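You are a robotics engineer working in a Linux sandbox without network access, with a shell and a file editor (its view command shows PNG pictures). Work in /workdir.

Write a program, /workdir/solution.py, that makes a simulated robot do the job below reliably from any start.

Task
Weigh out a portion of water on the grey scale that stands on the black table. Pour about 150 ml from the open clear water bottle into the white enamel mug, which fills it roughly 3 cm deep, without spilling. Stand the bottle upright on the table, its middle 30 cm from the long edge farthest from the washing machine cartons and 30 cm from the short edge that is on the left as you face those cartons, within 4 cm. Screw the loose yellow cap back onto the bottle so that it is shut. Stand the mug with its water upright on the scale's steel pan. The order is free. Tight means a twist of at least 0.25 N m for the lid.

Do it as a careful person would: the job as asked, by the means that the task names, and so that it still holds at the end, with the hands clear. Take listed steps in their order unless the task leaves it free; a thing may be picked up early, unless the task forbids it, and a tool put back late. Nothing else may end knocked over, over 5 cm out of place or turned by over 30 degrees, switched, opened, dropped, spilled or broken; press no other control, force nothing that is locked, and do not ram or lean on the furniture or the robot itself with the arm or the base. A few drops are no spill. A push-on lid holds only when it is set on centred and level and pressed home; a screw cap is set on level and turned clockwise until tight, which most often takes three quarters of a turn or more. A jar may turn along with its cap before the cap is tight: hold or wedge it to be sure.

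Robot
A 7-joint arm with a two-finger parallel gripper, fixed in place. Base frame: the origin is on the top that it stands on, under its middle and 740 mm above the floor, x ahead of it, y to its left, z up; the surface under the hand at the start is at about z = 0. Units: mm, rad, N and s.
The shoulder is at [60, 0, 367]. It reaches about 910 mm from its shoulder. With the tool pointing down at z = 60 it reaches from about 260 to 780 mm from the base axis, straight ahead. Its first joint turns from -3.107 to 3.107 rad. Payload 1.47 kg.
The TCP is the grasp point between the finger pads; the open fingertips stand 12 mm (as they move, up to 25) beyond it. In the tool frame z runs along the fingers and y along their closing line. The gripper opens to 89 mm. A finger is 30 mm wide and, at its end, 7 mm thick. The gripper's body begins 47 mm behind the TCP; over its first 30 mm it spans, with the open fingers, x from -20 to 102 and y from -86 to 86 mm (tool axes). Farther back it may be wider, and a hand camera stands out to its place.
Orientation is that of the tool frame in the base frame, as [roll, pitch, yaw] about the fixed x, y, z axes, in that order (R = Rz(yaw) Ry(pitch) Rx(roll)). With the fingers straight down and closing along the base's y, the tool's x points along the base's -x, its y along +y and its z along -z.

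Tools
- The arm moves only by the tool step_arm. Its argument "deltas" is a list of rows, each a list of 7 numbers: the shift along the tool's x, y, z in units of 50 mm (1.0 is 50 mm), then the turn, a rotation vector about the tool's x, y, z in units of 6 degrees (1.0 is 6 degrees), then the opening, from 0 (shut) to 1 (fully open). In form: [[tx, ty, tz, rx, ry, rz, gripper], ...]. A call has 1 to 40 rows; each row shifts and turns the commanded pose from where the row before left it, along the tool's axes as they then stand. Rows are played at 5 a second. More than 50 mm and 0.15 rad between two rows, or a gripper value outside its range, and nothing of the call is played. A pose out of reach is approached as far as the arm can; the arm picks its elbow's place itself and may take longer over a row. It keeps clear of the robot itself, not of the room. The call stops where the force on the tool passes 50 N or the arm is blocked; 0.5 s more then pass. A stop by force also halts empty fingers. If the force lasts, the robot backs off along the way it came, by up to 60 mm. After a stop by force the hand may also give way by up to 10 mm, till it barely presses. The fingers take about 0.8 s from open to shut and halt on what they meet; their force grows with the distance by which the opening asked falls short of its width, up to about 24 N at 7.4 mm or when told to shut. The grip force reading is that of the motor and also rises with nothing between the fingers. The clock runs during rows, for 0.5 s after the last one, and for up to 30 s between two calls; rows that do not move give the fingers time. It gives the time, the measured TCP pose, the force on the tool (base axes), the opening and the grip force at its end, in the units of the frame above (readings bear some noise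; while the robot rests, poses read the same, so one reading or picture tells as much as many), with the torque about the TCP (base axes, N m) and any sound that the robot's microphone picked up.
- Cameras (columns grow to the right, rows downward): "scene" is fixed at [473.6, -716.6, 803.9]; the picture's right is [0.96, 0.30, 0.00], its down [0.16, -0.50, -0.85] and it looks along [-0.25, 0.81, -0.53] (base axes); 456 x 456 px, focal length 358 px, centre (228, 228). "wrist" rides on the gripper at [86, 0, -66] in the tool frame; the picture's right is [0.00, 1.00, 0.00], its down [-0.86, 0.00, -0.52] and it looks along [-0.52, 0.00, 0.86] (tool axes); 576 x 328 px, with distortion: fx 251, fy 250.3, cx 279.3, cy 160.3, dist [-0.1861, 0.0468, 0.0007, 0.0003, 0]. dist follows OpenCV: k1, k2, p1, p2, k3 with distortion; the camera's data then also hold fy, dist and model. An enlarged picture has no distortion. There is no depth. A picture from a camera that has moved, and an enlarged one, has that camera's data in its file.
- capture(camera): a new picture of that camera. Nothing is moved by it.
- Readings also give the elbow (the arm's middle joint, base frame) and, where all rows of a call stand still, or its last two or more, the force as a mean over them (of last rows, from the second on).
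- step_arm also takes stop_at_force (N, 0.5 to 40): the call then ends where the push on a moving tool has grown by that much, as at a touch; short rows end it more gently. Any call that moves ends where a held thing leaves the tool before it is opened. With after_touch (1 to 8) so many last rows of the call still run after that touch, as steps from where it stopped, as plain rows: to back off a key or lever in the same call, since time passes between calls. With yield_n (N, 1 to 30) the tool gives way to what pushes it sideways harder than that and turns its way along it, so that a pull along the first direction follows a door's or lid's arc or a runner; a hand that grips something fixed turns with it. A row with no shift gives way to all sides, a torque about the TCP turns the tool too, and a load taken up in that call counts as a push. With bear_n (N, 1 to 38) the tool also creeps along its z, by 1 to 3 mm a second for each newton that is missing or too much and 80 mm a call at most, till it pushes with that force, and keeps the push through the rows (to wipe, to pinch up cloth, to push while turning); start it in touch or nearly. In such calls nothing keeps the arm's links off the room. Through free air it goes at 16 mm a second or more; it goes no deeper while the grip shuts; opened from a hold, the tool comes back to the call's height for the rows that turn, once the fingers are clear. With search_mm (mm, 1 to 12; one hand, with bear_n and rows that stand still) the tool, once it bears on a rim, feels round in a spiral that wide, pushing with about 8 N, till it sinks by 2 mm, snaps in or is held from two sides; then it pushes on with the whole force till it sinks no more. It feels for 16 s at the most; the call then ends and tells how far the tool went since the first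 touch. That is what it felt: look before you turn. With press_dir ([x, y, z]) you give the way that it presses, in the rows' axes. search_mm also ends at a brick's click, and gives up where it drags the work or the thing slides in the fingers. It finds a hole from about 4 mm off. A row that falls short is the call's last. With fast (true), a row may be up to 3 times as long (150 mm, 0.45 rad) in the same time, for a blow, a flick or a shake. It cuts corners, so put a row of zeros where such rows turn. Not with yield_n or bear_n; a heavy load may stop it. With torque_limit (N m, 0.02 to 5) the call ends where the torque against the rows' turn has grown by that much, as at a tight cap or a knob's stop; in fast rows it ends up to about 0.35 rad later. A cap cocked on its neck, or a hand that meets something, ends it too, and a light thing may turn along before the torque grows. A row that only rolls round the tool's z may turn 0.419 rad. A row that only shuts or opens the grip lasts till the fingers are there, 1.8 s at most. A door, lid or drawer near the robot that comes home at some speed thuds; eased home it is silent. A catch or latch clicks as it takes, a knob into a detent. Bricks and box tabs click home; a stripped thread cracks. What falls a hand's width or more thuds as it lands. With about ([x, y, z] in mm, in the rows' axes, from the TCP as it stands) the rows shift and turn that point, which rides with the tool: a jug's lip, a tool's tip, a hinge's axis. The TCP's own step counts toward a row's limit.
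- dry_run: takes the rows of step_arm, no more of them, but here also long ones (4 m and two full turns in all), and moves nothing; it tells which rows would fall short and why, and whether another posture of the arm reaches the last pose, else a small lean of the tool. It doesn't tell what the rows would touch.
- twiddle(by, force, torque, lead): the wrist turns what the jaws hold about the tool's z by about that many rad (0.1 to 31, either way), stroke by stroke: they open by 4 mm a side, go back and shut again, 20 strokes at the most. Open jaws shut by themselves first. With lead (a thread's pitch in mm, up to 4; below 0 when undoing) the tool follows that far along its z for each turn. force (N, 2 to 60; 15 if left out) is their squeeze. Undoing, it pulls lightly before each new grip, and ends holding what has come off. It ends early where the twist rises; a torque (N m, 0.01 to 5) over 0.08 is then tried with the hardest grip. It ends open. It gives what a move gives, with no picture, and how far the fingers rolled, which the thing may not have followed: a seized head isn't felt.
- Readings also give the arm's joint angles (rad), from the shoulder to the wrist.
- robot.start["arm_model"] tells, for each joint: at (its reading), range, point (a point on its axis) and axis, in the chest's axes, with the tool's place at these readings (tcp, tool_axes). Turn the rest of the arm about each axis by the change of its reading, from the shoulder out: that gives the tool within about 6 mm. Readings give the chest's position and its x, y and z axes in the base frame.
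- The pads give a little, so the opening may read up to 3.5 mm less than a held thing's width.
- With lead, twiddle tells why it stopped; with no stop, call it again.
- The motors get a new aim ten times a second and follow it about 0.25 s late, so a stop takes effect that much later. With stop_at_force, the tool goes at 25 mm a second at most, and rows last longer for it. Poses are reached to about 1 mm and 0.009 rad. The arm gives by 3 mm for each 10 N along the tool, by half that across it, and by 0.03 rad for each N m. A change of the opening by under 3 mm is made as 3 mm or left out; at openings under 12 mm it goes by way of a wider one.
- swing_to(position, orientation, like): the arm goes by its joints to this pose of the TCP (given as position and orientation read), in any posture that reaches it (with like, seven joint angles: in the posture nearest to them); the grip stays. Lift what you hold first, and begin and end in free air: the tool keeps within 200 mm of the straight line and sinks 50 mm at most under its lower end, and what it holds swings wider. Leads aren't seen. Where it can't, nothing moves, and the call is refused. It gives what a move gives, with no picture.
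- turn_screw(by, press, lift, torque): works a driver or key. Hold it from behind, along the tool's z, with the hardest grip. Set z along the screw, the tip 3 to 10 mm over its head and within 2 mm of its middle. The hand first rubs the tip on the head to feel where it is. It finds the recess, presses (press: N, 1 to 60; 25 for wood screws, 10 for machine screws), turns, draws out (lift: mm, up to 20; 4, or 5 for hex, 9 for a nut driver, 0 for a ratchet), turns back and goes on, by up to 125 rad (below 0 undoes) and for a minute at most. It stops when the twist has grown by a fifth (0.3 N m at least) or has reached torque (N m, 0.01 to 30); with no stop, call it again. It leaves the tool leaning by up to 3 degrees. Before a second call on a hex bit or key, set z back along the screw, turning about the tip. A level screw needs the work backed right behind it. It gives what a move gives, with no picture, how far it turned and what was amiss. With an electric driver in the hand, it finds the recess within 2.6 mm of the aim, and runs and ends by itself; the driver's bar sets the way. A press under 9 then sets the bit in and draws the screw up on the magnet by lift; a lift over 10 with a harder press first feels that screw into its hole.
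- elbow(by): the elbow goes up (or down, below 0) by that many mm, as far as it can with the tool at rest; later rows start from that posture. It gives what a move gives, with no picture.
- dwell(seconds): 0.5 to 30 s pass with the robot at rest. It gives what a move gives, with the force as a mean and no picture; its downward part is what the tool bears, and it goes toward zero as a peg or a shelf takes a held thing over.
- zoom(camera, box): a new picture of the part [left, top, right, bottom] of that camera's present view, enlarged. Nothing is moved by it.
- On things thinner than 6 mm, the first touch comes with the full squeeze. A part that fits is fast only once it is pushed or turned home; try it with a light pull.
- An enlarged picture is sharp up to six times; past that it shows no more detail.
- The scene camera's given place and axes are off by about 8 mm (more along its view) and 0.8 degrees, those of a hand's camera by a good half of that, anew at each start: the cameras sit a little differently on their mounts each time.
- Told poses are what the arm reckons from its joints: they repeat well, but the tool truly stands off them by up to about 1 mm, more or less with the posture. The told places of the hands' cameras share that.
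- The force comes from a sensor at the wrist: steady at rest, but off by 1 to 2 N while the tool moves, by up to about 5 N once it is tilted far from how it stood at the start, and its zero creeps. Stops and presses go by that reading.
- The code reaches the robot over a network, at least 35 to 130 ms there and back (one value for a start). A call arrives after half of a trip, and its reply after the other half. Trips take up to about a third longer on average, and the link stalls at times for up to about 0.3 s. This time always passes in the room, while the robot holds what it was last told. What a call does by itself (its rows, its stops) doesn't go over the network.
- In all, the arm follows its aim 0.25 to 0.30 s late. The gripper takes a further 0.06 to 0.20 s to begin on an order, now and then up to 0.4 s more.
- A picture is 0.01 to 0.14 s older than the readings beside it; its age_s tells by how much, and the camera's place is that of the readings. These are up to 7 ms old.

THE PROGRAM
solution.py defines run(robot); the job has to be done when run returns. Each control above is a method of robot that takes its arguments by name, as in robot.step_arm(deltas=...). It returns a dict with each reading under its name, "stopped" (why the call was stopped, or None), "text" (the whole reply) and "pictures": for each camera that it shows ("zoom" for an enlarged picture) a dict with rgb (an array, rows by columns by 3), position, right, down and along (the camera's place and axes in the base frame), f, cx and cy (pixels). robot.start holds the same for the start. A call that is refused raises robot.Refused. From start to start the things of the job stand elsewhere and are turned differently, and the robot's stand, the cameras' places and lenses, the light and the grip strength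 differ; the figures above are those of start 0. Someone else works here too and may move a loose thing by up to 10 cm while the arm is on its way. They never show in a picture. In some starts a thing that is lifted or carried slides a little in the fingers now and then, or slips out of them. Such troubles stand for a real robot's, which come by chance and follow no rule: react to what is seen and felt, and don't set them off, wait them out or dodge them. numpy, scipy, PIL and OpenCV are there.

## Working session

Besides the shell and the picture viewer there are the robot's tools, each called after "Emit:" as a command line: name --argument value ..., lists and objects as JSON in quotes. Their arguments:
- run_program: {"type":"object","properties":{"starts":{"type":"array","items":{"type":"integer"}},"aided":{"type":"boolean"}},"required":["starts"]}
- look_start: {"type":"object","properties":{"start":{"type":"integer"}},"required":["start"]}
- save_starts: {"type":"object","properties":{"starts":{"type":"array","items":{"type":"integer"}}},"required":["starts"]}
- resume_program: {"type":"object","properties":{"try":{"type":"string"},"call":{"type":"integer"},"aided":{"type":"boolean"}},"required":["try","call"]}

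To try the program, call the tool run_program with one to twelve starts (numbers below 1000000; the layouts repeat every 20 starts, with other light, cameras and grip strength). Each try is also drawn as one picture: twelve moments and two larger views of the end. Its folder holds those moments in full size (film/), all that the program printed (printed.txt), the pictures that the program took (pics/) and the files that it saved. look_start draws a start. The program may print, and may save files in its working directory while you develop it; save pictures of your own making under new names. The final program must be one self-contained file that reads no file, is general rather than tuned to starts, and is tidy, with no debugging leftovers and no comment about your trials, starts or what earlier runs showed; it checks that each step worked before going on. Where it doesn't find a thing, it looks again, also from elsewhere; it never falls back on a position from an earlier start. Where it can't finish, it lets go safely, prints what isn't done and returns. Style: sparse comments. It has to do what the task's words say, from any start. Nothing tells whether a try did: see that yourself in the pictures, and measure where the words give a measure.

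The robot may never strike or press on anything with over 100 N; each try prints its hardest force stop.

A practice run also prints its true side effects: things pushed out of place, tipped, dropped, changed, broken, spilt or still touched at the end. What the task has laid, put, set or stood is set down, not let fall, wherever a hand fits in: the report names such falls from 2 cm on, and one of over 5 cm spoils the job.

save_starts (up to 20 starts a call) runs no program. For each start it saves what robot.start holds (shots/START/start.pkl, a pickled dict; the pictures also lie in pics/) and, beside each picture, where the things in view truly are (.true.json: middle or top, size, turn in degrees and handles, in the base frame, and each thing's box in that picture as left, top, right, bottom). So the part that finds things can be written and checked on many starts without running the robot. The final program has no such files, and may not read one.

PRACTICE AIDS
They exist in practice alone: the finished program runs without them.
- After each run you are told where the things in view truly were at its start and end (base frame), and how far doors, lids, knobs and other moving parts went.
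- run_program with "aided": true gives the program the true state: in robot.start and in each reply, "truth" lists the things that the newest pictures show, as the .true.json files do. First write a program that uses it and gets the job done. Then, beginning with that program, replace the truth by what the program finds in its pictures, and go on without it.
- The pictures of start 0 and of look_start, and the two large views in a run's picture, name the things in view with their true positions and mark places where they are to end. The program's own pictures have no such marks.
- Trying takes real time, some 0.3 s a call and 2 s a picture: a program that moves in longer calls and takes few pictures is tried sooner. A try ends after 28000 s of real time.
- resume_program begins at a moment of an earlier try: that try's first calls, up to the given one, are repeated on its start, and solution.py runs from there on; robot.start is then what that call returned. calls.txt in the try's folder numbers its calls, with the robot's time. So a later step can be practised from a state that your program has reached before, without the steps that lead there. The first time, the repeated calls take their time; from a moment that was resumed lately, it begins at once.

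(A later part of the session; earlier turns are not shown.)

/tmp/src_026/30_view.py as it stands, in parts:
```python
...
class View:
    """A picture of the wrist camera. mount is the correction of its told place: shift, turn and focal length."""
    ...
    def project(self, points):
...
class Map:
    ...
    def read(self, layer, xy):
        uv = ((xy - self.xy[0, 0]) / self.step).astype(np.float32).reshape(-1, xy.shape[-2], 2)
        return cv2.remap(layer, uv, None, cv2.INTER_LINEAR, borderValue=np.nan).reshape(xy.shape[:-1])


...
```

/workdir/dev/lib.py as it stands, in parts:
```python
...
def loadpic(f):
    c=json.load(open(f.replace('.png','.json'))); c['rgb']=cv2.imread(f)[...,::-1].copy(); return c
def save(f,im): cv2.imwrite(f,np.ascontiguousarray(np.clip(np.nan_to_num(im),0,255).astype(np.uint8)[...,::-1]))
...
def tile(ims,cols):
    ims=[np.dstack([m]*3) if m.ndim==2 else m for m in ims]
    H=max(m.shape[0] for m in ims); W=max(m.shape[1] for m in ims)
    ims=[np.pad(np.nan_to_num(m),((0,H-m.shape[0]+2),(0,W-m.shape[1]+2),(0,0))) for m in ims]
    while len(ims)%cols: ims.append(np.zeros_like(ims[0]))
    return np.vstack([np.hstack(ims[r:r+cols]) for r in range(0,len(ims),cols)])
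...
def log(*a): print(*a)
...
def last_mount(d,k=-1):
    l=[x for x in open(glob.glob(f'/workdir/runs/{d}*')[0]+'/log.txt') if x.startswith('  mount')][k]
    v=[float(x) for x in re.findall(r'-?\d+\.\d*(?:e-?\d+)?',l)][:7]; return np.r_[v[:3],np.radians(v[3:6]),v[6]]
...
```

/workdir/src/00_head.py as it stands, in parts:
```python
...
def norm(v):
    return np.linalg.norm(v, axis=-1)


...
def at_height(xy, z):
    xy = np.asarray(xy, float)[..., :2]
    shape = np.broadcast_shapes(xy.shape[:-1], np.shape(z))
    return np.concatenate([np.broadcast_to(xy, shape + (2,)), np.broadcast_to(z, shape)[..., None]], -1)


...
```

Emit:
run_program --starts '[2,7,9,17]' --aided true

```text
start 2: the program ran to its end; ended at 602 s after 530 calls; force stops 0; side effects: none; picture: runs/041_start2/film.png
truly, at the start (base frame, mm): water bottle middle [405.0, -42.0, 107.0], turned 59.0 degrees; enamel mug middle [515.0, -381.0, 40.0], turned -9.0 degrees; shop scale pan top [192.0, -450.0, 105.0], turned 90.0 degrees; shop scale middle [212.0, -450.0, 210.0], turned 90.0 degrees; shop scale tare button middle [356.0, -390.0, 64.0], slid to -0.0 (shut 0.0, open 2.0)
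truly, at the end (base frame, mm): water bottle middle [405.0, -42.0, 107.0], turned 46.0 degrees; enamel mug middle [515.0, -381.0, 40.0], turned -9.0 degrees; shop scale pan top [192.0, -450.0, 105.0], turned 90.0 degrees; lid middle [405.0, -42.0, 210.0], turned 87.0 degrees
truly, parts that move: shop scale tare button slides from 0 (shut) to 2 (open) mm: -0 at the start, -0 to -0 on the way, -0 at the end

start 7: the program ran to its end; ended at 828 s after 764 calls; force stops 0; side effects: none; picture: runs/041_start7/film.png
truly, at the start (base frame, mm): water bottle middle [537.0, 149.0, 107.0], turned -43.0 degrees; enamel mug middle [597.0, 276.0, 40.0], turned -32.0 degrees; shop scale pan top [458.0, -178.0, 105.0], turned 135.0 degrees; shop scale tare button middle [531.0, -20.0, 64.0], slid to -0.0 (shut 0.0, open 2.0); shop scale middle [472.0, -164.0, 210.0], turned 135.0 degrees
truly, at the end (base frame, mm): 
truly, parts that move: shop scale tare button slides from 0 (shut) to 2 (open) mm: -0 at the start, -0 to -0 on the way, -0 at the end

start 9: the program ran to its end; ended at 225 s after 187 calls; force stops 0; side effects: none; picture: runs/041_start9/film.png
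truly, at the start (base frame, mm): water bottle middle [258.0, 146.0, 107.0], turned 47.0 degrees; enamel mug middle [457.0, 51.0, 40.0], turned -173.0 degrees; shop scale pan top [450.0, -224.0, 105.0], turned -180.0 degrees; shop scale tare button middle [390.0, -60.0, 64.0], slid to -0.0 (shut 0.0, open 2.0)
truly, at the end (base frame, mm): water bottle middle [258.0, 146.0, 107.0], turned 47.0 degrees; enamel mug middle [457.0, 51.0, 40.0], turned -173.0 degrees; shop scale pan top [450.0, -224.0, 105.0], turned -180.0 degrees; lid middle [168.0, -258.0, 7.0], turned 57.0 degrees; shop scale middle [450.0, -204.0, 210.0], turned -180.0 degrees; shop scale tare button middle [390.0, -60.0, 64.0], slid to -0.0 (shut 0.0, open 2.0)
truly, parts that move: shop scale tare button slides from 0 (shut) to 2 (open) mm: -0 at the start, -0 to -0 on the way, -0 at the end

start 17: the program ran to its end; ended at 939 s after 811 calls; force stops 0; side effects: none; picture: runs/041_start17/film.png
truly, at the start (base frame, mm): water bottle middle [194.0, -295.0, 107.0], turned -24.0 degrees; enamel mug middle [395.0, 258.0, 40.0], turned 39.0 degrees; packing table top [491.0, 74.0, 0.0], turned 45.0 degrees; shop scale pan top [625.0, -59.0, 105.0], turned -135.0 degrees; shop scale tare button middle [467.0, 14.0, 64.0], slid to -0.0 (shut 0.0, open 2.0); shop scale middle [611.0, -45.0, 210.0], turned -135.0 degrees
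truly, at the end (base frame, mm): water bottle middle [195.0, -295.0, 107.0], turned -24.0 degrees; enamel mug middle [395.0, 258.0, 40.0], turned 39.0 degrees; packing table top [491.0, 74.0, 0.0], turned 45.0 degrees; shop scale pan top [625.0, -59.0, 105.0], turned -135.0 degrees; lid middle [346.0, -196.0, 7.0], turned 66.0 degrees; shop scale tare button middle [467.0, 14.0, 64.0], slid to -0.0 (shut 0.0, open 2.0); shop scale middle [611.0, -45.0, 210.0], turned -135.0 degrees
truly, parts that move: shop scale tare button slides from 0 (shut) to 2 (open) mm: -0 at the start, -0 to -0 on the way, -0 at the end
```

```bash
cd /workdir; for r in runs/041_*; do echo == $r; grep -E "^(TROUBLE|TRUE|DO|twists|Trace|approach|roll)" $r/log.txt | sed -e 's/  */ /g' | cut -c1-130 | head -32; echo taps $(grep -c ^tap $r/log.txt); done
```

```text
== runs/041_start17
DO turn_cap_over 31
approach broken off cap 0
roll 31.6 [ 346.1 -181.1 30.2]
roll 31.6 [ 345.3 -181.7 30. ]
TRUE cap1 ([341.0, -165.0, 7.0], 180, 14.0) 169
DO set_cap_on 169
TROUBLE the cap does not go onto the neck
DO check 500
DO turn_cap_over 518
approach broken off cap 0
roll 31.6 [ 345.6 -172.7 30.1]
roll 0.0 [ 345.8 -172.3 29.9]
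TROUBLE the cap could not be turned over
TRUE cap2 ([347.0, -196.0, 7.0], 180, 65.0) 582
DO set_cap_on 582
approach broken off cap 0
TROUBLE the cap does not go onto the neck
taps 60
== runs/041_start2
DO turn_cap_over 24
approach broken off cap 0
roll 31.2 [ 436.7 -214.3 31. ]
roll 31.2 [ 436.7 -214.2 29.6]
TRUE cap1 ([422.0, -205.0, 7.0], 180, -126.0) 95
DO set_cap_on 95
TROUBLE the cap does not go onto the neck
DO check 395
DO turn_cap_over 407
approach broken off cap 0
roll 30.9 [ 426.3 -205.1 30.2]
roll 31.2 [ 425.9 -205.4 30.5]
TRUE cap2 ([411.0, -207.0, 7.0], 0, -45.0) 480
DO set_cap_on 480
twists [ 4 4 3 1 4 4 4 4 3 0 3 3 3 19 21 28 29 30 29 33 30 33] True
taps 31
== runs/041_start7
DO turn_cap_over 28
approach broken off cap 0
roll 31.7 [399.9 145.2 30.1]
roll 0.0 [400.2 145. 30.4]
TROUBLE the cap could not be turned over
TRUE cap1 ([405.0, 183.0, 7.0], 180, 48.0) 134
DO set_cap_on 134
approach broken off cap 0
TROUBLE the cap does not go onto the neck
DO check 461
DO turn_cap_over 471
approach broken off cap 0
roll 30.8 [411.7 188.4 29.7]
roll 0.0 [411.7 188.3 30. ]
TROUBLE the cap could not be turned over
TRUE cap2 ([450.0, 242.0, 7.0], 180, -103.0) 522
DO set_cap_on 522
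approach broken off cap 0
TROUBLE the cap does not go onto the neck
taps 60
== runs/041_start9
DO turn_cap_over 40
approach broken off cap 0
approach broken off cap 0
roll 31.2 [ 190.5 -312.9 29.2]
roll 0.0 [ 190.9 -312. 30.5]
TROUBLE the cap could not be turned over
TRUE cap1 ([205.0, -280.0, 7.0], 180, 83.0) 180
DO set_cap_on 180
approach broken off cap 0
TROUBLE stopped in row 11: the held thing left the tool; the commanded pose is now the measured one
taps 0
```

```bash
cd /workdir; cat > dev/t20.py <<'EOF'
exec(open('/workdir/dev/lib.py').read())
ims=[]
for d,xy in (('041_start17',(341,-165)),('041_start2',(422,-205)),('041_start7',(405,183)),('041_start9',(205,-280))):
    fs=sorted(glob.glob(f'/workdir/runs/{d}/pics/*_zoom.png'),key=lambda f:int(f.split('/')[-1].split('_')[0]))
    m=last_mount(d); up=[];fl=[]
    c0=np.array([float(x) for x in re.findall(r'-?\d+\.\d*',[l for l in open(f'/workdir/runs/{d}/log.txt') if l.startswith('locate cap')][3])[3:5]])
    for f in fs:
        v=View(loadpic(f),m,60)
        for p,L in ((c0,up),(np.array(xy,float),fl)):
            uv=v.project(at_height(p,6))
            if np.isfinite(uv).all() and norm(uv-np.array(v.rgb.shape[1::-1])/2)<25:
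                r=int(26*v.focal[0]/norm(v.position-at_height(p,6))); x,y=uv.astype(int); L.append(cv2.resize(v.rgb[max(y-r,0):y+r,max(x-r,0):x+r],(130,130)))
    print(d,len(up),len(fl)); z=[np.zeros((130,130,3))]*4
    ims+=(up+z)[:4]+(fl+z)[:4]
save('/tmp/m.png',tile(ims,8))
EOF
python dev/t20.py
```

```text
041_start17 8 5
041_start2 6 5
041_start7 7 6
041_start9 7 4
```

View /tmp/m.png

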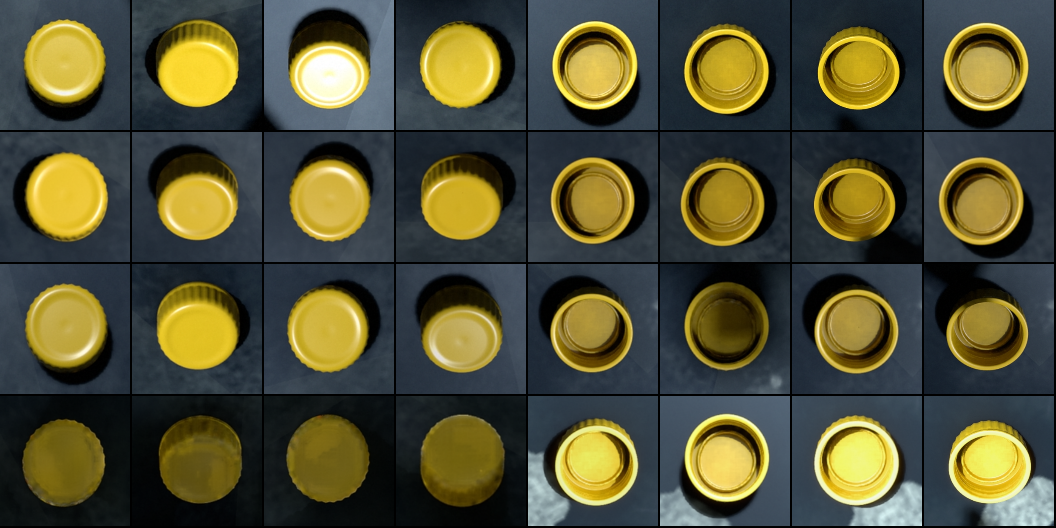

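```bash
cd /workdir && wc -l src/*.py && cat build.sh && cat src/00_head.py src/20_arm.py
```

```text
    89 src/00_head.py
   219 src/10_kin.py
   126 src/20_arm.py
    95 src/30_view.py
   252 src/31_find.py
    16 src/34_digits.py
   122 src/35_eyes.py
   398 src/40_plan.py
   751 src/50_job.py
  2068 total
#!/bin/bash
# build.sh dev [extra files] | final
cd /workdir
if [ "$1" = final ]; then cat src/*.py | grep -v '#dev$' > solution.py
else shift; cat src/*.py "$@" dev/harness.py > solution.py; fi
python -m py_compile solution.py && rm -rf __pycache__ && wc -l solution.py
"""Weigh out 150 ml of water into the mug on the scale, cap the bottle and stand it at its place."""
import contextlib

import cv2
import numpy as np
from scipy.optimize import least_squares
from scipy.spatial.transform import Rotation

# Sizes of the things, in mm.
TABLE = np.array([1200.0, 800.0])
GOAL_INSET = 300.0
PAN = np.array([300.0, 230.0])
PAN_Z = 105.0
DISPLAY_Y, DISPLAY_Z = 120.0, 370.0
MUG_R, MUG_H = 43.0, 80.0
BOTTLE_R, BOTTLE_H = 32.0, 213.0
RING_Z, SHUT_H = 200.0, 217.0
CAP_R, CAP_H = 16.0, 13.0
PORTION = 150.0
FULL_OPEN = 88.8
SHOULDER = np.array([60.0, 0.0])
UP = np.array([0.0, 0.0, 1.0])


class Failed(Exception):
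    """A step could not be done."""


class Stopped(Failed):
    """A move ended early or could not begin."""


def unit(v):
    v = np.asarray(v, float)
    return v / np.linalg.norm(v, axis=-1, keepdims=True)


def norm(v):
    return np.linalg.norm(v, axis=-1)


def wrap(a):
    return (a + np.pi) % (2 * np.pi) - np.pi


def rot(v):
    v = np.asarray(v, float)
    return Rotation.from_rotvec(v.reshape(-1, 3)).as_matrix().reshape(v.shape[:-1] + (3, 3))


def rotvec(R):
    return Rotation.from_matrix(R.reshape(-1, 3, 3)).as_rotvec().reshape(R.shape[:-1])


def rot_z(a):
    return rot(np.asarray(a, float)[..., None] * UP)


def turn(R, v):
    return (R @ np.asarray(v, float)[..., None])[..., 0]


def heading(a):
    return np.stack([np.cos(a), np.sin(a)], -1)


def azimuth(p):
    return np.arctan2(p[..., 1] - SHOULDER[1], p[..., 0] - SHOULDER[0])


def at_height(xy, z):
    xy = np.asarray(xy, float)[..., :2]
    shape = np.broadcast_shapes(xy.shape[:-1], np.shape(z))
    return np.concatenate([np.broadcast_to(xy, shape + (2,)), np.broadcast_to(z, shape)[..., None]], -1)


def hand(yaw, lean=0.0):
    """Tool axes: fingers down and camera toward yaw, then the fingers leaned toward the camera's side."""
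    return rot_z(yaw) @ rot(np.asarray(lean, float)[..., None] * [0, -1, 0]) @ np.diag([1.0, -1.0, -1.0])


def grid(*axes):
    return [a.ravel() for a in np.meshgrid(*axes, indexing="ij")]


def circle(count):
    return np.arange(count) * 2 * np.pi / count


# ---------------------------------------------------------------- the arm

class Arm:
    """Moves the arm. aim is the commanded pose, of which every row is a change; p and R are the measured one."""

    def __init__(self, robot):
        self.robot = robot
        self.kin = Kinematics(robot.start["arm_model"], np.array(robot.start["chest position"]))
        self.note(robot.start)
        self.aim = self.p, self.R
        self.opening = 1.0
        self.trail = []

    def note(self, reply):
        self.p = np.array(reply["position"], float)
        self.R = Rotation.from_euler("xyz", reply["orientation"]).as_matrix()
        self.q = np.array(reply["joint angles"], float)
        self.width = reply["gripper_width"]
        self.force = np.array(reply.get("mean force") or reply["contact_force"], float)
        self.torque = np.array(reply["wrist_torque"], float)
        self.clock = reply["clock"]
        return reply

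    def rest(self, seconds=0.5):
        self.note(self.robot.dwell(seconds=seconds))
        return self.force

    def sync(self):
        self.rest()
        self.aim = self.p, self.R

    def rows(self, poses):
        p, R = self.aim
        rows = []
        for p1, R1 in poses:
            rows.append(np.r_[R.T @ (p1 - p) / 50, np.degrees(rotvec(R.T @ R1)) / 6, self.opening].tolist())
            p, R = p1, R1
        return rows

    def play(self, poses, **options):
        """One row for each pose. Gives the reason for a stop, or None."""
        for first in range(0, len(poses), 40):
            part = poses[first:first + 40]
            stopped = self.note(self.robot.step_arm(deltas=self.rows(part), **options))["stopped"]
            if stopped:
                log('    stop:', stopped[:110], self.p)  #dev
                self.sync()
                self.trail += part[:int(np.argmin([norm(p - self.p) for p, _ in part]))]
                return stopped
            self.aim = part[-1]
            self.trail += part
        return None

    def timed(self, path, speed, rate):
        """Poses along a path, five a second, easing in and out."""
        points = np.vstack([self.aim[0], np.reshape(path[0], (-1, 3))])
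        axes = np.concatenate([[self.aim[1]], np.reshape(path[1], (-1, 3, 3))])
        turns = rotvec(axes[:-1].transpose(0, 2, 1) @ axes[1:])
        time = np.r_[0, np.cumsum(np.maximum(norm(np.diff(points, axis=0)) / speed, norm(turns) / rate) * 5 + 1e-6)]
        count = int(time[-1]) + (3 if time[-1] > 1 else 1)
        pace = np.minimum(np.minimum(np.arange(1, count + 1), np.arange(count, 0, -1)) / 2, 1)
        poses = []
        for s in np.interp(np.cumsum(pace) / pace.sum() * time[-1], time, np.arange(len(time))):
            i = min(int(s), len(turns) - 1)
            poses.append((points[i] + (points[i + 1] - points[i]) * (s - i), axes[i] @ rot(turns[i] * (s - i))))
        return poses

    def travel(self, path, speed=140.0, rate=0.55):
        stopped = self.play(self.timed(path, speed, rate))
        if stopped:
            raise Stopped(stopped)

    def move(self, p, R=None, speed=140.0, rate=0.55):
        self.travel((p, self.aim[1] if R is None else R), speed, rate)

    def move_exactly(self, p, R, speed=100.0):
        self.move(p, R, speed)
        for _ in range(3):
            self.sync()
            if norm(self.p - p) < 0.5 and norm(rotvec(self.R.T @ R)) < 0.005:
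                break
            self.move(p, R)

    def feel(self, p, R):
        """Moves a short way with care; tells whether something was in the way."""
        far = norm(p - self.aim[0]) > 45
        return bool(self.play(self.timed((p, R), 90 if far else 25, 0.5), **({} if far else {"stop_at_force": 5})))

    def touch(self, depth, force, step=1.2):
        """Goes down until the force has grown by that much; tells whether it has."""
        p, R = self.aim
        count = int(np.ceil(depth / step))
        return bool(self.play([(p - UP * depth * (k + 1) / count, R) for k in range(count)], stop_at_force=force))

    def grip(self, width):
        self.opening = float(np.clip(width / FULL_OPEN, 0, 1))
        self.play([self.aim])

    def hop(self, q, splits=2):
        p, R = self.kin.forward(q[None])[:2]
        try:
            stopped = self.note(self.robot.swing_to(
                position=p[0].tolist(), orientation=Rotation.from_matrix(R[0]).as_euler("xyz").tolist(),
                like=q.tolist()))["stopped"]
        except self.robot.Refused as refusal:
            log('swing refused', splits, self.q, q, self.p, p[0])  #dev
            if splits:
                self.hop((self.q + q) / 2, splits - 1)
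                return self.hop(q, splits - 1)
            stopped = str(refusal)
        if stopped:
            self.sync()
            raise Stopped(stopped)

    def swing(self, goal, space):
        way = self.kin.route(self.q, goal, space)
        if way is None:
            raise Stopped("no clear way for the arm")
        start = self.q
        for end in way:
            for q in np.linspace(start, end, int(np.abs(end - start).max() / 0.9) + 2)[1:]:
                self.hop(q)
            start = end
        self.sync()
```

```bash
cd /workdir && sed -n 1,420p src/50_job.py
```

```text
# ---------------------------------------------------------------- the job

GRAM = 0.00981
BOTTLE_MASS, MUG_MASS = 25.0, 140.0
# The tilt in degrees at which the bottle begins to pour, by the grams in it.
ONSET = [50, 100, 150, 250, 400, 450, 475, 500], [99, 96, 93, 87, 78, 68, 60, 54]
# The grams that leave it for each further degree, by the tilt.
YIELD = [60, 70, 78, 82], [3, 5, 12, 22]
CAP_STEPS = np.array([[90], [50], [20]]) * UP
PIN_FORCE = 45.0
JOINT_STIFFNESS = 1000 * np.array([1400, 1400, 700, 720, 500, 1000, 1000])


class Job:
    def __init__(self, robot):
        self.arm = Arm(robot)
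        self.eyes = Eyes(self.arm)
        self.room = self.plan = None
        self.held = self.held_width = self.way_back = None
        self.tare = None
        self.poured = self.water = 0.0
        self.weighed = self.upside_down = self.cap_on = self.threaded = self.tight = self.doubted = False

    # Getting about.

    def go(self, options, what):
        """Swings to the best option that can be reached, and gives it."""
        if not len(options):
            raise Failed(f"the arm finds no posture to {what}")
        reason = None
        for k in distinct(options, 4):
            choice = options.take(k)
            try:
                self.arm.swing(choice.first, Space(self.room.shapes(), self.arm.width))
                return choice
            except Stopped as stop:
                log('swing stopped', stop)  #dev
                if self.held and not self.gripping():
                    raise
                reason = stop
        raise Failed(f"the arm could not get there to {what}: {reason}")

    def carry(self, choice, speed=110.0):
        p, R = self.arm.aim
        spin = choice.spin + wrap(yaw_of(choice.R0) - yaw_of(R))
        path = arc(p[None], choice.p1[None], R[None], np.array([spin]), 26, *DETOURS[choice.detour])
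        self.arm.travel(path, speed, 0.5)

    def rise(self):
        if self.arm.aim[0][2] < SAFE_Z:
            self.arm.move(at_height(self.arm.aim[0], SAFE_Z))

    # Looking.

    def sweep(self, offset):
        """Pictures of the whole table from high above it."""
        arm, views = self.arm, []
        space = Space([prism(xy, 0, 430, (400, 400)) for xy in ((650, 0), (250, 600), (250, -600))])
        if arm.p[2] < 550:
            arm.move(at_height(arm.p, 560))
        for k, angle in enumerate(np.radians(np.arange(-96, 97, 16) + offset)[::-1 if azimuth(arm.p) > 0 else 1]):
            radius, lean = (350, 19) if k % 2 else (430, 41)
            p, R = at_height(SHOULDER + radius * heading(angle), 610), hand(angle, np.radians(lean))
            with contextlib.suppress(Stopped):
                arm.swing(arm.kin.solve(np.array([[angle, -0.2, 0, 1.6, 0, 0.8, 0]]), p[None], R[None], 20)[0][0], space)
            views.append(self.eyes.view())
        return views

    def looks(self, kind, ground=0.0):
        return CAPPED if kind is RING and self.cap_on else MUG_ON_PAN if kind is MUG and ground else kind

    def guesses(self, kind, views):
        area = Map(self.room.table, 720, 2.5)
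        free = distance(at_height(area.xy, 20), self.room.fixtures()[:2] + OWN_STAND) > 0.6 * kind.radius
        found = self.looks(kind).candidates(views, area, on_table(self.room.table, area.xy, 10) & free, slack=5)
        area = Map(self.room.scale, 190, 2.0)
        found += self.looks(kind, PAN_Z).candidates(views, area, self.room.on_pan(area.xy, 15), PAN_Z, slack=5)
        log('guesses', kind.name, [(xy.round().tolist(), round(float(s), 2)) for xy, s in found])  #dev
        return [xy for xy, _ in sorted(found, key=lambda pair: -pair[1])[:3]]

    def survey(self):
        views = []
        for offset in (0, -8, -4):
            views += self.sweep(offset)
            table = find_table(views)
            scale = None if table is None else find_scale(views, table)
            if scale is None:
                continue
            self.room = Room(table, scale)
            self.plan = Planner(self.arm, self.room)
            guesses = {kind: self.guesses(kind, views) for kind in (CAP, RING, MUG)}
            self.room.place = {kind: places[0] for kind, places in guesses.items() if places}
            if all(self.confirm(kind, guesses[kind], views) for kind in guesses):
                better = find_table(views), find_scale(views, table)
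                if all(pose is not None for pose in better):
                    self.room.table, self.room.scale = better
                self.room.clutter = find_clutter(views, self.room.table, self.room.place.values())
                log('room', self.room.table, self.room.scale, self.room.mark, self.room.goal, self.room.clutter)  #dev
                return
        raise Failed("the table, the scale, the mug, the bottle or the cap was not found")

    def confirm(self, kind, guesses, views):
        for xy in guesses:
            if self.look(kind, xy, 1):
                for view in views:
                    centre = kind.fit(view, at_height(self.room.place[kind], kind.z), share=0.6)
                    if centre is not None and kind is CAP:
                        self.eyes.sighted(kind, view, centre)
                # Seen from several sides, the cap shows how the camera sits on the hand.
                for _ in self.go_round(kind, self.room.place[kind], 5 if kind is CAP else 0):
                    self.see(kind)
                return True
        return False

    def see(self, kind, guess=None, reach=130.0):
        """Looks for the thing from where the hand is; gives how far it is from where it was thought to be."""
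        guess = self.room.place[kind] if guess is None else guess
        view = self.eyes.view()
        grounds = [self.room.ground(guess)]
        if distance(at_height(guess, 20), self.room.fixtures()[:1]) < reach and reach > 60:
            grounds.append(PAN_Z - grounds[0])
        for ground in grounds:
            xy = self.eyes.locate(self.looks(kind, ground), guess, ground, reach, view)
            if xy is not None and self.room.ground(xy) == ground:
                self.room.place[kind] = xy
                if kind is MUG and not ground:
                    handle = find_handle(view, xy, ground)
                    self.room.handle = self.room.handle if handle is None else handle
                    log('handle', None if handle is None else np.degrees(handle))  #dev
                return norm(xy - guess)
        return None

    def look(self, kind, guess=None, tries=3):
        """Goes where the thing can be seen well, and measures its place."""
        guess = self.room.place[kind] if guess is None else guess
        options = self.plan.views(kind, guess, [20, 0, 40, -20], [0, 80])
        for _ in range(tries):
            if not len(options):
                break
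            choice = self.go(options, f"look at the {kind.name}")
            if self.see(kind, guess) is not None:
                return True
            options = options.take((np.abs(wrap(options.yaw - choice.yaw)) > 1) & (options.gap > 0))
        return False

    def go_round(self, kind, xy, count):
        """Brings the camera to one side of that place after another."""
        options = self.plan.views(kind, xy, [-20, 10, 40], [0])
        seen = [self.arm.R]
        for _ in range(count if len(options) else 0):
            R = hand(options.yaw, options.lean)
            novelty = np.min([norm(rotvec(R @ other.T)) + 1.5 * np.abs(R[:, 2, 0] - other[2, 0]) for other in seen], 0)
            cost = norm(options.q - self.arm.q) - 10 * np.minimum(novelty, 1.8)
            yield self.go(options.add(cost=cost), f"look at the {kind.name}")
            seen.append(self.arm.R)

    def find(self, kind):
        """Looks where the thing was, and then everywhere. A mug that has fallen over is stood up."""
        self.rise()
        if kind in self.room.place and self.look(kind):
            return
        for offset in (0, -8):
            for xy in self.guesses(kind, self.sweep(offset)):
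                if self.look(kind, xy, 2) or (kind is MUG and self.stand_mug_up(xy) and self.look(kind)):
                    return
        raise Failed(f"the {kind.name} was not found")

    def gone(self, kind):
        xy = self.room.place[kind]
        return self.looks(kind).gone(self.eyes.view(), xy, self.room.ground(xy))

    def approach(self, kind, planned, steps, width, measured=0):
        """Brings the hand to a thing step by step, looking after each that it is still there.
        After the first few steps its place is measured anew, unless the hand has proved to hide it."""
        arm, unmoved = self.arm, False
        for _ in range(5):
            if width is not None:
                arm.grip(width)
            start = self.room.place[kind]
            choice = self.go(planned(), f"get at the {kind.name}")
            R = hand(choice.yaw, choice.lean)
            for k in range(len(steps(choice)) + 1):
                if k and arm.feel(steps(choice)[k - 1], R):
                    break
                if k <= measured and self.see(kind) is not None:
                    if norm(self.room.place[kind] - start) > 9:
                        break
                elif (k <= measured and not unmoved) or self.gone(kind):
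                    break
            else:
                return choice
            log('approach broken off', kind.name, k)  #dev
            self.find(kind)
            unmoved = norm(self.room.place[kind] - start) < 3
        raise Failed(f"the hand could not get at the {kind.name}")

    def take(self, kind, width, lift):
        """Shuts the fingers on a thing and lifts it a little; gives its weight in grams."""
        arm = self.arm
        arm.rest(0.5)
        empty = arm.rest(1.2)
        arm.grip(0)
        log('gripped', kind.name, arm.width, arm.force - empty, arm.torque)  #dev
        self.eyes.forget(self.looks(kind))
        if abs(arm.width - width) > 5:
            raise Failed(f"the {kind.name} is not between the fingers")
        self.held, self.held_width, arm.trail = kind, arm.width, [arm.aim]
        arm.move(arm.aim[0] + lift * UP, speed=30)
        log('   ', (empty - arm.rest(0.5))[2] / GRAM)  #dev
        weight = (empty - arm.rest(1.2))[2] / GRAM
        log('held', kind.name, arm.width, round(weight), arm.torque)  #dev
        if not self.gripping():
            raise Failed(f"the {kind.name} slipped out of the fingers")
        return weight

    def gripping(self):
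        return self.arm.width > 0.75 * self.held_width - 2

    def release(self, width):
        self.arm.grip(width)
        self.held, self.plan.slide = None, 0.0

    def set_down(self, depth, width):
        touched = self.arm.touch(depth, 2.5)
        log('down', self.held.name, touched, self.arm.p, self.arm.force, self.arm.width, self.plan.slide)  #dev
        if not touched or not self.gripping():
            raise Failed(f"the {self.held.name} did not come to stand")
        self.release(width)

    def bring_back(self):
        arm = self.arm
        home, *way = arm.trail
        if self.held is CAP:
            self.rise()
            arm.swing(self.way_back, Space(self.room.shapes(CAP), arm.width))
            way = []
        above = home[0][2] + 40 + self.plan.slide
        way = [pose for pose in way[::-1] if pose[0][2] > above]
        if way:
            arm.travel(tuple(np.array(part) for part in zip(*way)), 90, 0.4)
        arm.move(at_height(home[0], min(arm.aim[0][2], above)), home[1], 70)

    def let_go(self):
        """Puts what the hand still holds back where it was taken, and lifts the hand clear."""
        arm = self.arm
        arm.sync()
        if self.held and self.gripping():
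            with contextlib.suppress(Stopped):
                self.bring_back()
        if self.held:
            if arm.width > 2:
                arm.touch(70, 2.5)
            self.release(FULL_OPEN if self.held_width > 40 else 50)
        elif arm.width < 44:
            arm.grip(44)
        self.rise()

    # The mug.

    def mug_to_scale(self):
        arm, room = self.arm, self.room

        def steps(choice):
            xy = room.place[MUG]
            return at_height(xy + pinch_offset(choice.yaw), room.ground(xy) + PINCH_Z + np.array([68, 32, 0]))
        choice = self.approach(MUG, self.plan.mug_moves, steps, 44, 1)
        self.take(MUG, 7, 14)
        arm.move(at_height(arm.aim[0], choice.p1[2]), speed=80)
        self.carry(choice)
        room.place[MUG], room.handle = room.mug_target, room.handle + choice.spin
        arm.move(arm.aim[0] - 8 * UP, speed=50)
        self.set_down(50, 44)
        arm.move(arm.aim[0] + 45 * UP, speed=50)
        arm.move(at_height(arm.aim[0], SAFE_Z + 20))
        if self.see(MUG) is None:
            self.find(MUG)

    def stand_mug_up(self, guess):
        """If the mug lies on its side at that place, stands it on the pan; tells whether it did."""
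        arm, room = self.arm, self.room
        pose = find_lying_mug([self.eyes.view() for _ in self.go_round(MUG, guess, 5)], guess)
        if pose is None:
            return False
        room.place[MUG], yaw = pose[:2], pose[2]
        xy = pose[:2] + (LYING_HOLD - MUG_H / 2) * heading(yaw)
        arm.grip(FULL_OPEN)
        choice = self.go(self.plan.mug_liftings(xy, yaw), "get at the lying mug")
        arm.move_exactly(at_height(xy, LYING_Z + 60), choice.R0)
        if arm.touch(60, 6, 3):
            raise Failed("the fingers don't go round the lying mug")
        self.take(MUG, 2 * MUG_R - 4, 14)
        arm.move(choice.p0, speed=80)
        self.carry(choice)
        arm.move(choice.p1, hand(yaw + choice.spin, RIGHTING[-1]))
        arm.move(at_height(choice.p1, PAN_Z + LYING_HOLD + 20), speed=50)
        self.set_down(45, FULL_OPEN)
        room.place[MUG] = room.mug_target
        arm.move(arm.aim[0] - 60 * arm.aim[1][:, 2], speed=50)
        self.rise()
        return True

    # The scale.

    def take_reading(self):
        """Reads the display, if the camera sees it; the first reading is that of the empty mug."""
        shown = self.eyes.display(self.room.scale)
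        log('poured', round(self.poured), 'shown', shown, 'tare', self.tare)  #dev
        if shown is None or abs(shown - (self.tare or MUG_MASS) - self.poured) > 100:
            return None
        self.tare = self.tare or shown
        self.poured, self.weighed = shown - self.tare, True
        return shown

    def weigh(self):
        options = self.plan.fronts(self.room.display(0), self.room.scale[2] - np.pi / 2)
        self.arm.grip(FULL_OPEN)
        for _ in range(4):
            if self.weighed or not len(options):
                break
            choice = self.go(options, "read the scale")
            self.take_reading()
            options = options.take(norm(options.spot - choice.spot) > 90)
        # If the display can't be read, the weight that the wrist has felt has to do.
        self.tare, self.weighed = self.tare or MUG_MASS, True

    # The bottle.

    def bottle_ways(self):
        """Grips of the bottle that lead on to pouring, and from there to standing it where it can be capped."""
        xy = self.room.place[RING]
        o = self.plan.pours(self.plan.bottle_grips(xy, CARRY_Z), at_height(xy, CARRY_Z))
        if len(o):
            o = o.take(distinct(o, 60))
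            onward = self.ways_down(o.add(way=np.arange(len(o))), o.p1, o.pour_yaw)
            extra = np.full(len(o), 60.0)
            np.minimum.at(extra, onward.way, onward.cost - o.cost[onward.way] + o.margin[onward.way].clip(0, 22) - onward.margin.clip(0, 22))
            o = o.add(cost=o.cost + extra)
        return o

    def ways_down(self, options, p, yaw):
        goal, others = self.plan.capping_spots()
        found = self.plan.set_downs(options, p, yaw, goal)
        if not np.any(found.margin > 10):
            found = self.plan.set_downs(options, p, yaw, others[:10])
        return found

    def take_bottle(self, planned):
        arm, room = self.arm, self.room

        def steps(choice):
            xy = room.place[RING]
            return at_height(xy - STAND_OFF * heading(choice.yaw), np.array([228, 198, 168, 140, GRIP_Z]))
        choice = self.approach(RING, planned, steps, FULL_OPEN)
        arm.move(at_height(room.place[RING], GRIP_Z), speed=50)
        self.water = self.take(RING, 61, 10) - BOTTLE_MASS
        arm.move(at_height(arm.aim[0], CARRY_Z), speed=90)
        self.check_grip()
        return choice

    def check_grip(self):
        """Raises the hand by as much as the bottle has slid down in it."""
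        if not self.gripping():
            raise Failed("the bottle has slipped out of the fingers")
        slide = self.eyes.bottle_slide()
        if slide is not None and slide > self.plan.slide + 3.5:
            log('slid', slide)  #dev
            self.arm.move(self.arm.aim[0] + (slide - self.plan.slide) * UP, speed=50)
            self.plan.slide = slide

    def peek(self, points, facing, read):
        """Holds the bottle so that the camera sees these points, reads, and comes back."""
        arm, options = self.arm, self.plan.peeks(points, facing)
        home, trail = arm.aim, list(arm.trail)
        for _ in range(3):
            if not len(options):
                break
            choice = options.best(1).take(0)
            way, axes = (part[0] for part in arc(home[0][None], choice.p1[None], home[1][None], choice.spin[None], 14))
            arm.travel((way, axes), 110, 0.5)
            result = read()
            arm.travel((np.vstack([way[-2::-1], home[0]]), np.vstack([axes[-2::-1], [home[1]]])), 110, 0.5)
            arm.trail = list(trail)
            if result is not None:
                return result
            options = options.take(norm(options.p1 - choice.p1) > 70)
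        log('peek failed', len(options))  #dev
        return None

    def run_off(self, most):
        """Waits until no more water runs, or that much has gone; gives the grams.
        The force is steady only at rest, by when about a third of the water has run."""
        readings = [self.arm.rest(0.5)[2] / GRAM]
        while len(readings) < 12 and 1.5 * (readings[-1] - readings[0]) < max(most - 3, 10):
            if len(readings) > 2 and readings[-1] - readings[-3] < 3:
                break
            readings.append(self.arm.rest(0.9)[2] / GRAM)
        log('    run', np.round(np.array(readings) - readings[0]), round(readings[0]))  #dev
        return 1.5 * (readings[-1] - readings[0])

    def tip(self, choice, aim, brim):
        """Tips the bottle over the mug, step by step, until about that many grams are in the mug.
        brim is the tilt at which the water stands at the lip, if known; gives the new one."""
        arm, trail = self.arm, list(self.arm.trail)
        mug = at_height(self.room.place[MUG], PAN_Z + MUG_H)
        tilt = brim - 1.5 if brim else max(50, np.interp(self.water + 55, *ONSET))

        def sweep(first, last, rate):
            tilts = np.radians(np.linspace(first, last, 2 + int(abs(last - first) / 5)))
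            arm.travel(pour_poses(mug, choice.pour_yaw[None], choice.side[None], tilts, self.plan.slide), rate=rate)
        try:
            sweep(0, tilt - 10, 0.4)
            self.weighed = False
            sweep(tilt - 10, tilt, 0.15)
            while True:
                felt, reached = self.run_off(aim - self.poured), tilt_of(arm.R)
                per_degree = np.interp(tilt, *YIELD)
                expected = per_degree * max(0, reached - brim) if brim else 0
                if abs(felt - expected) > 9:
```

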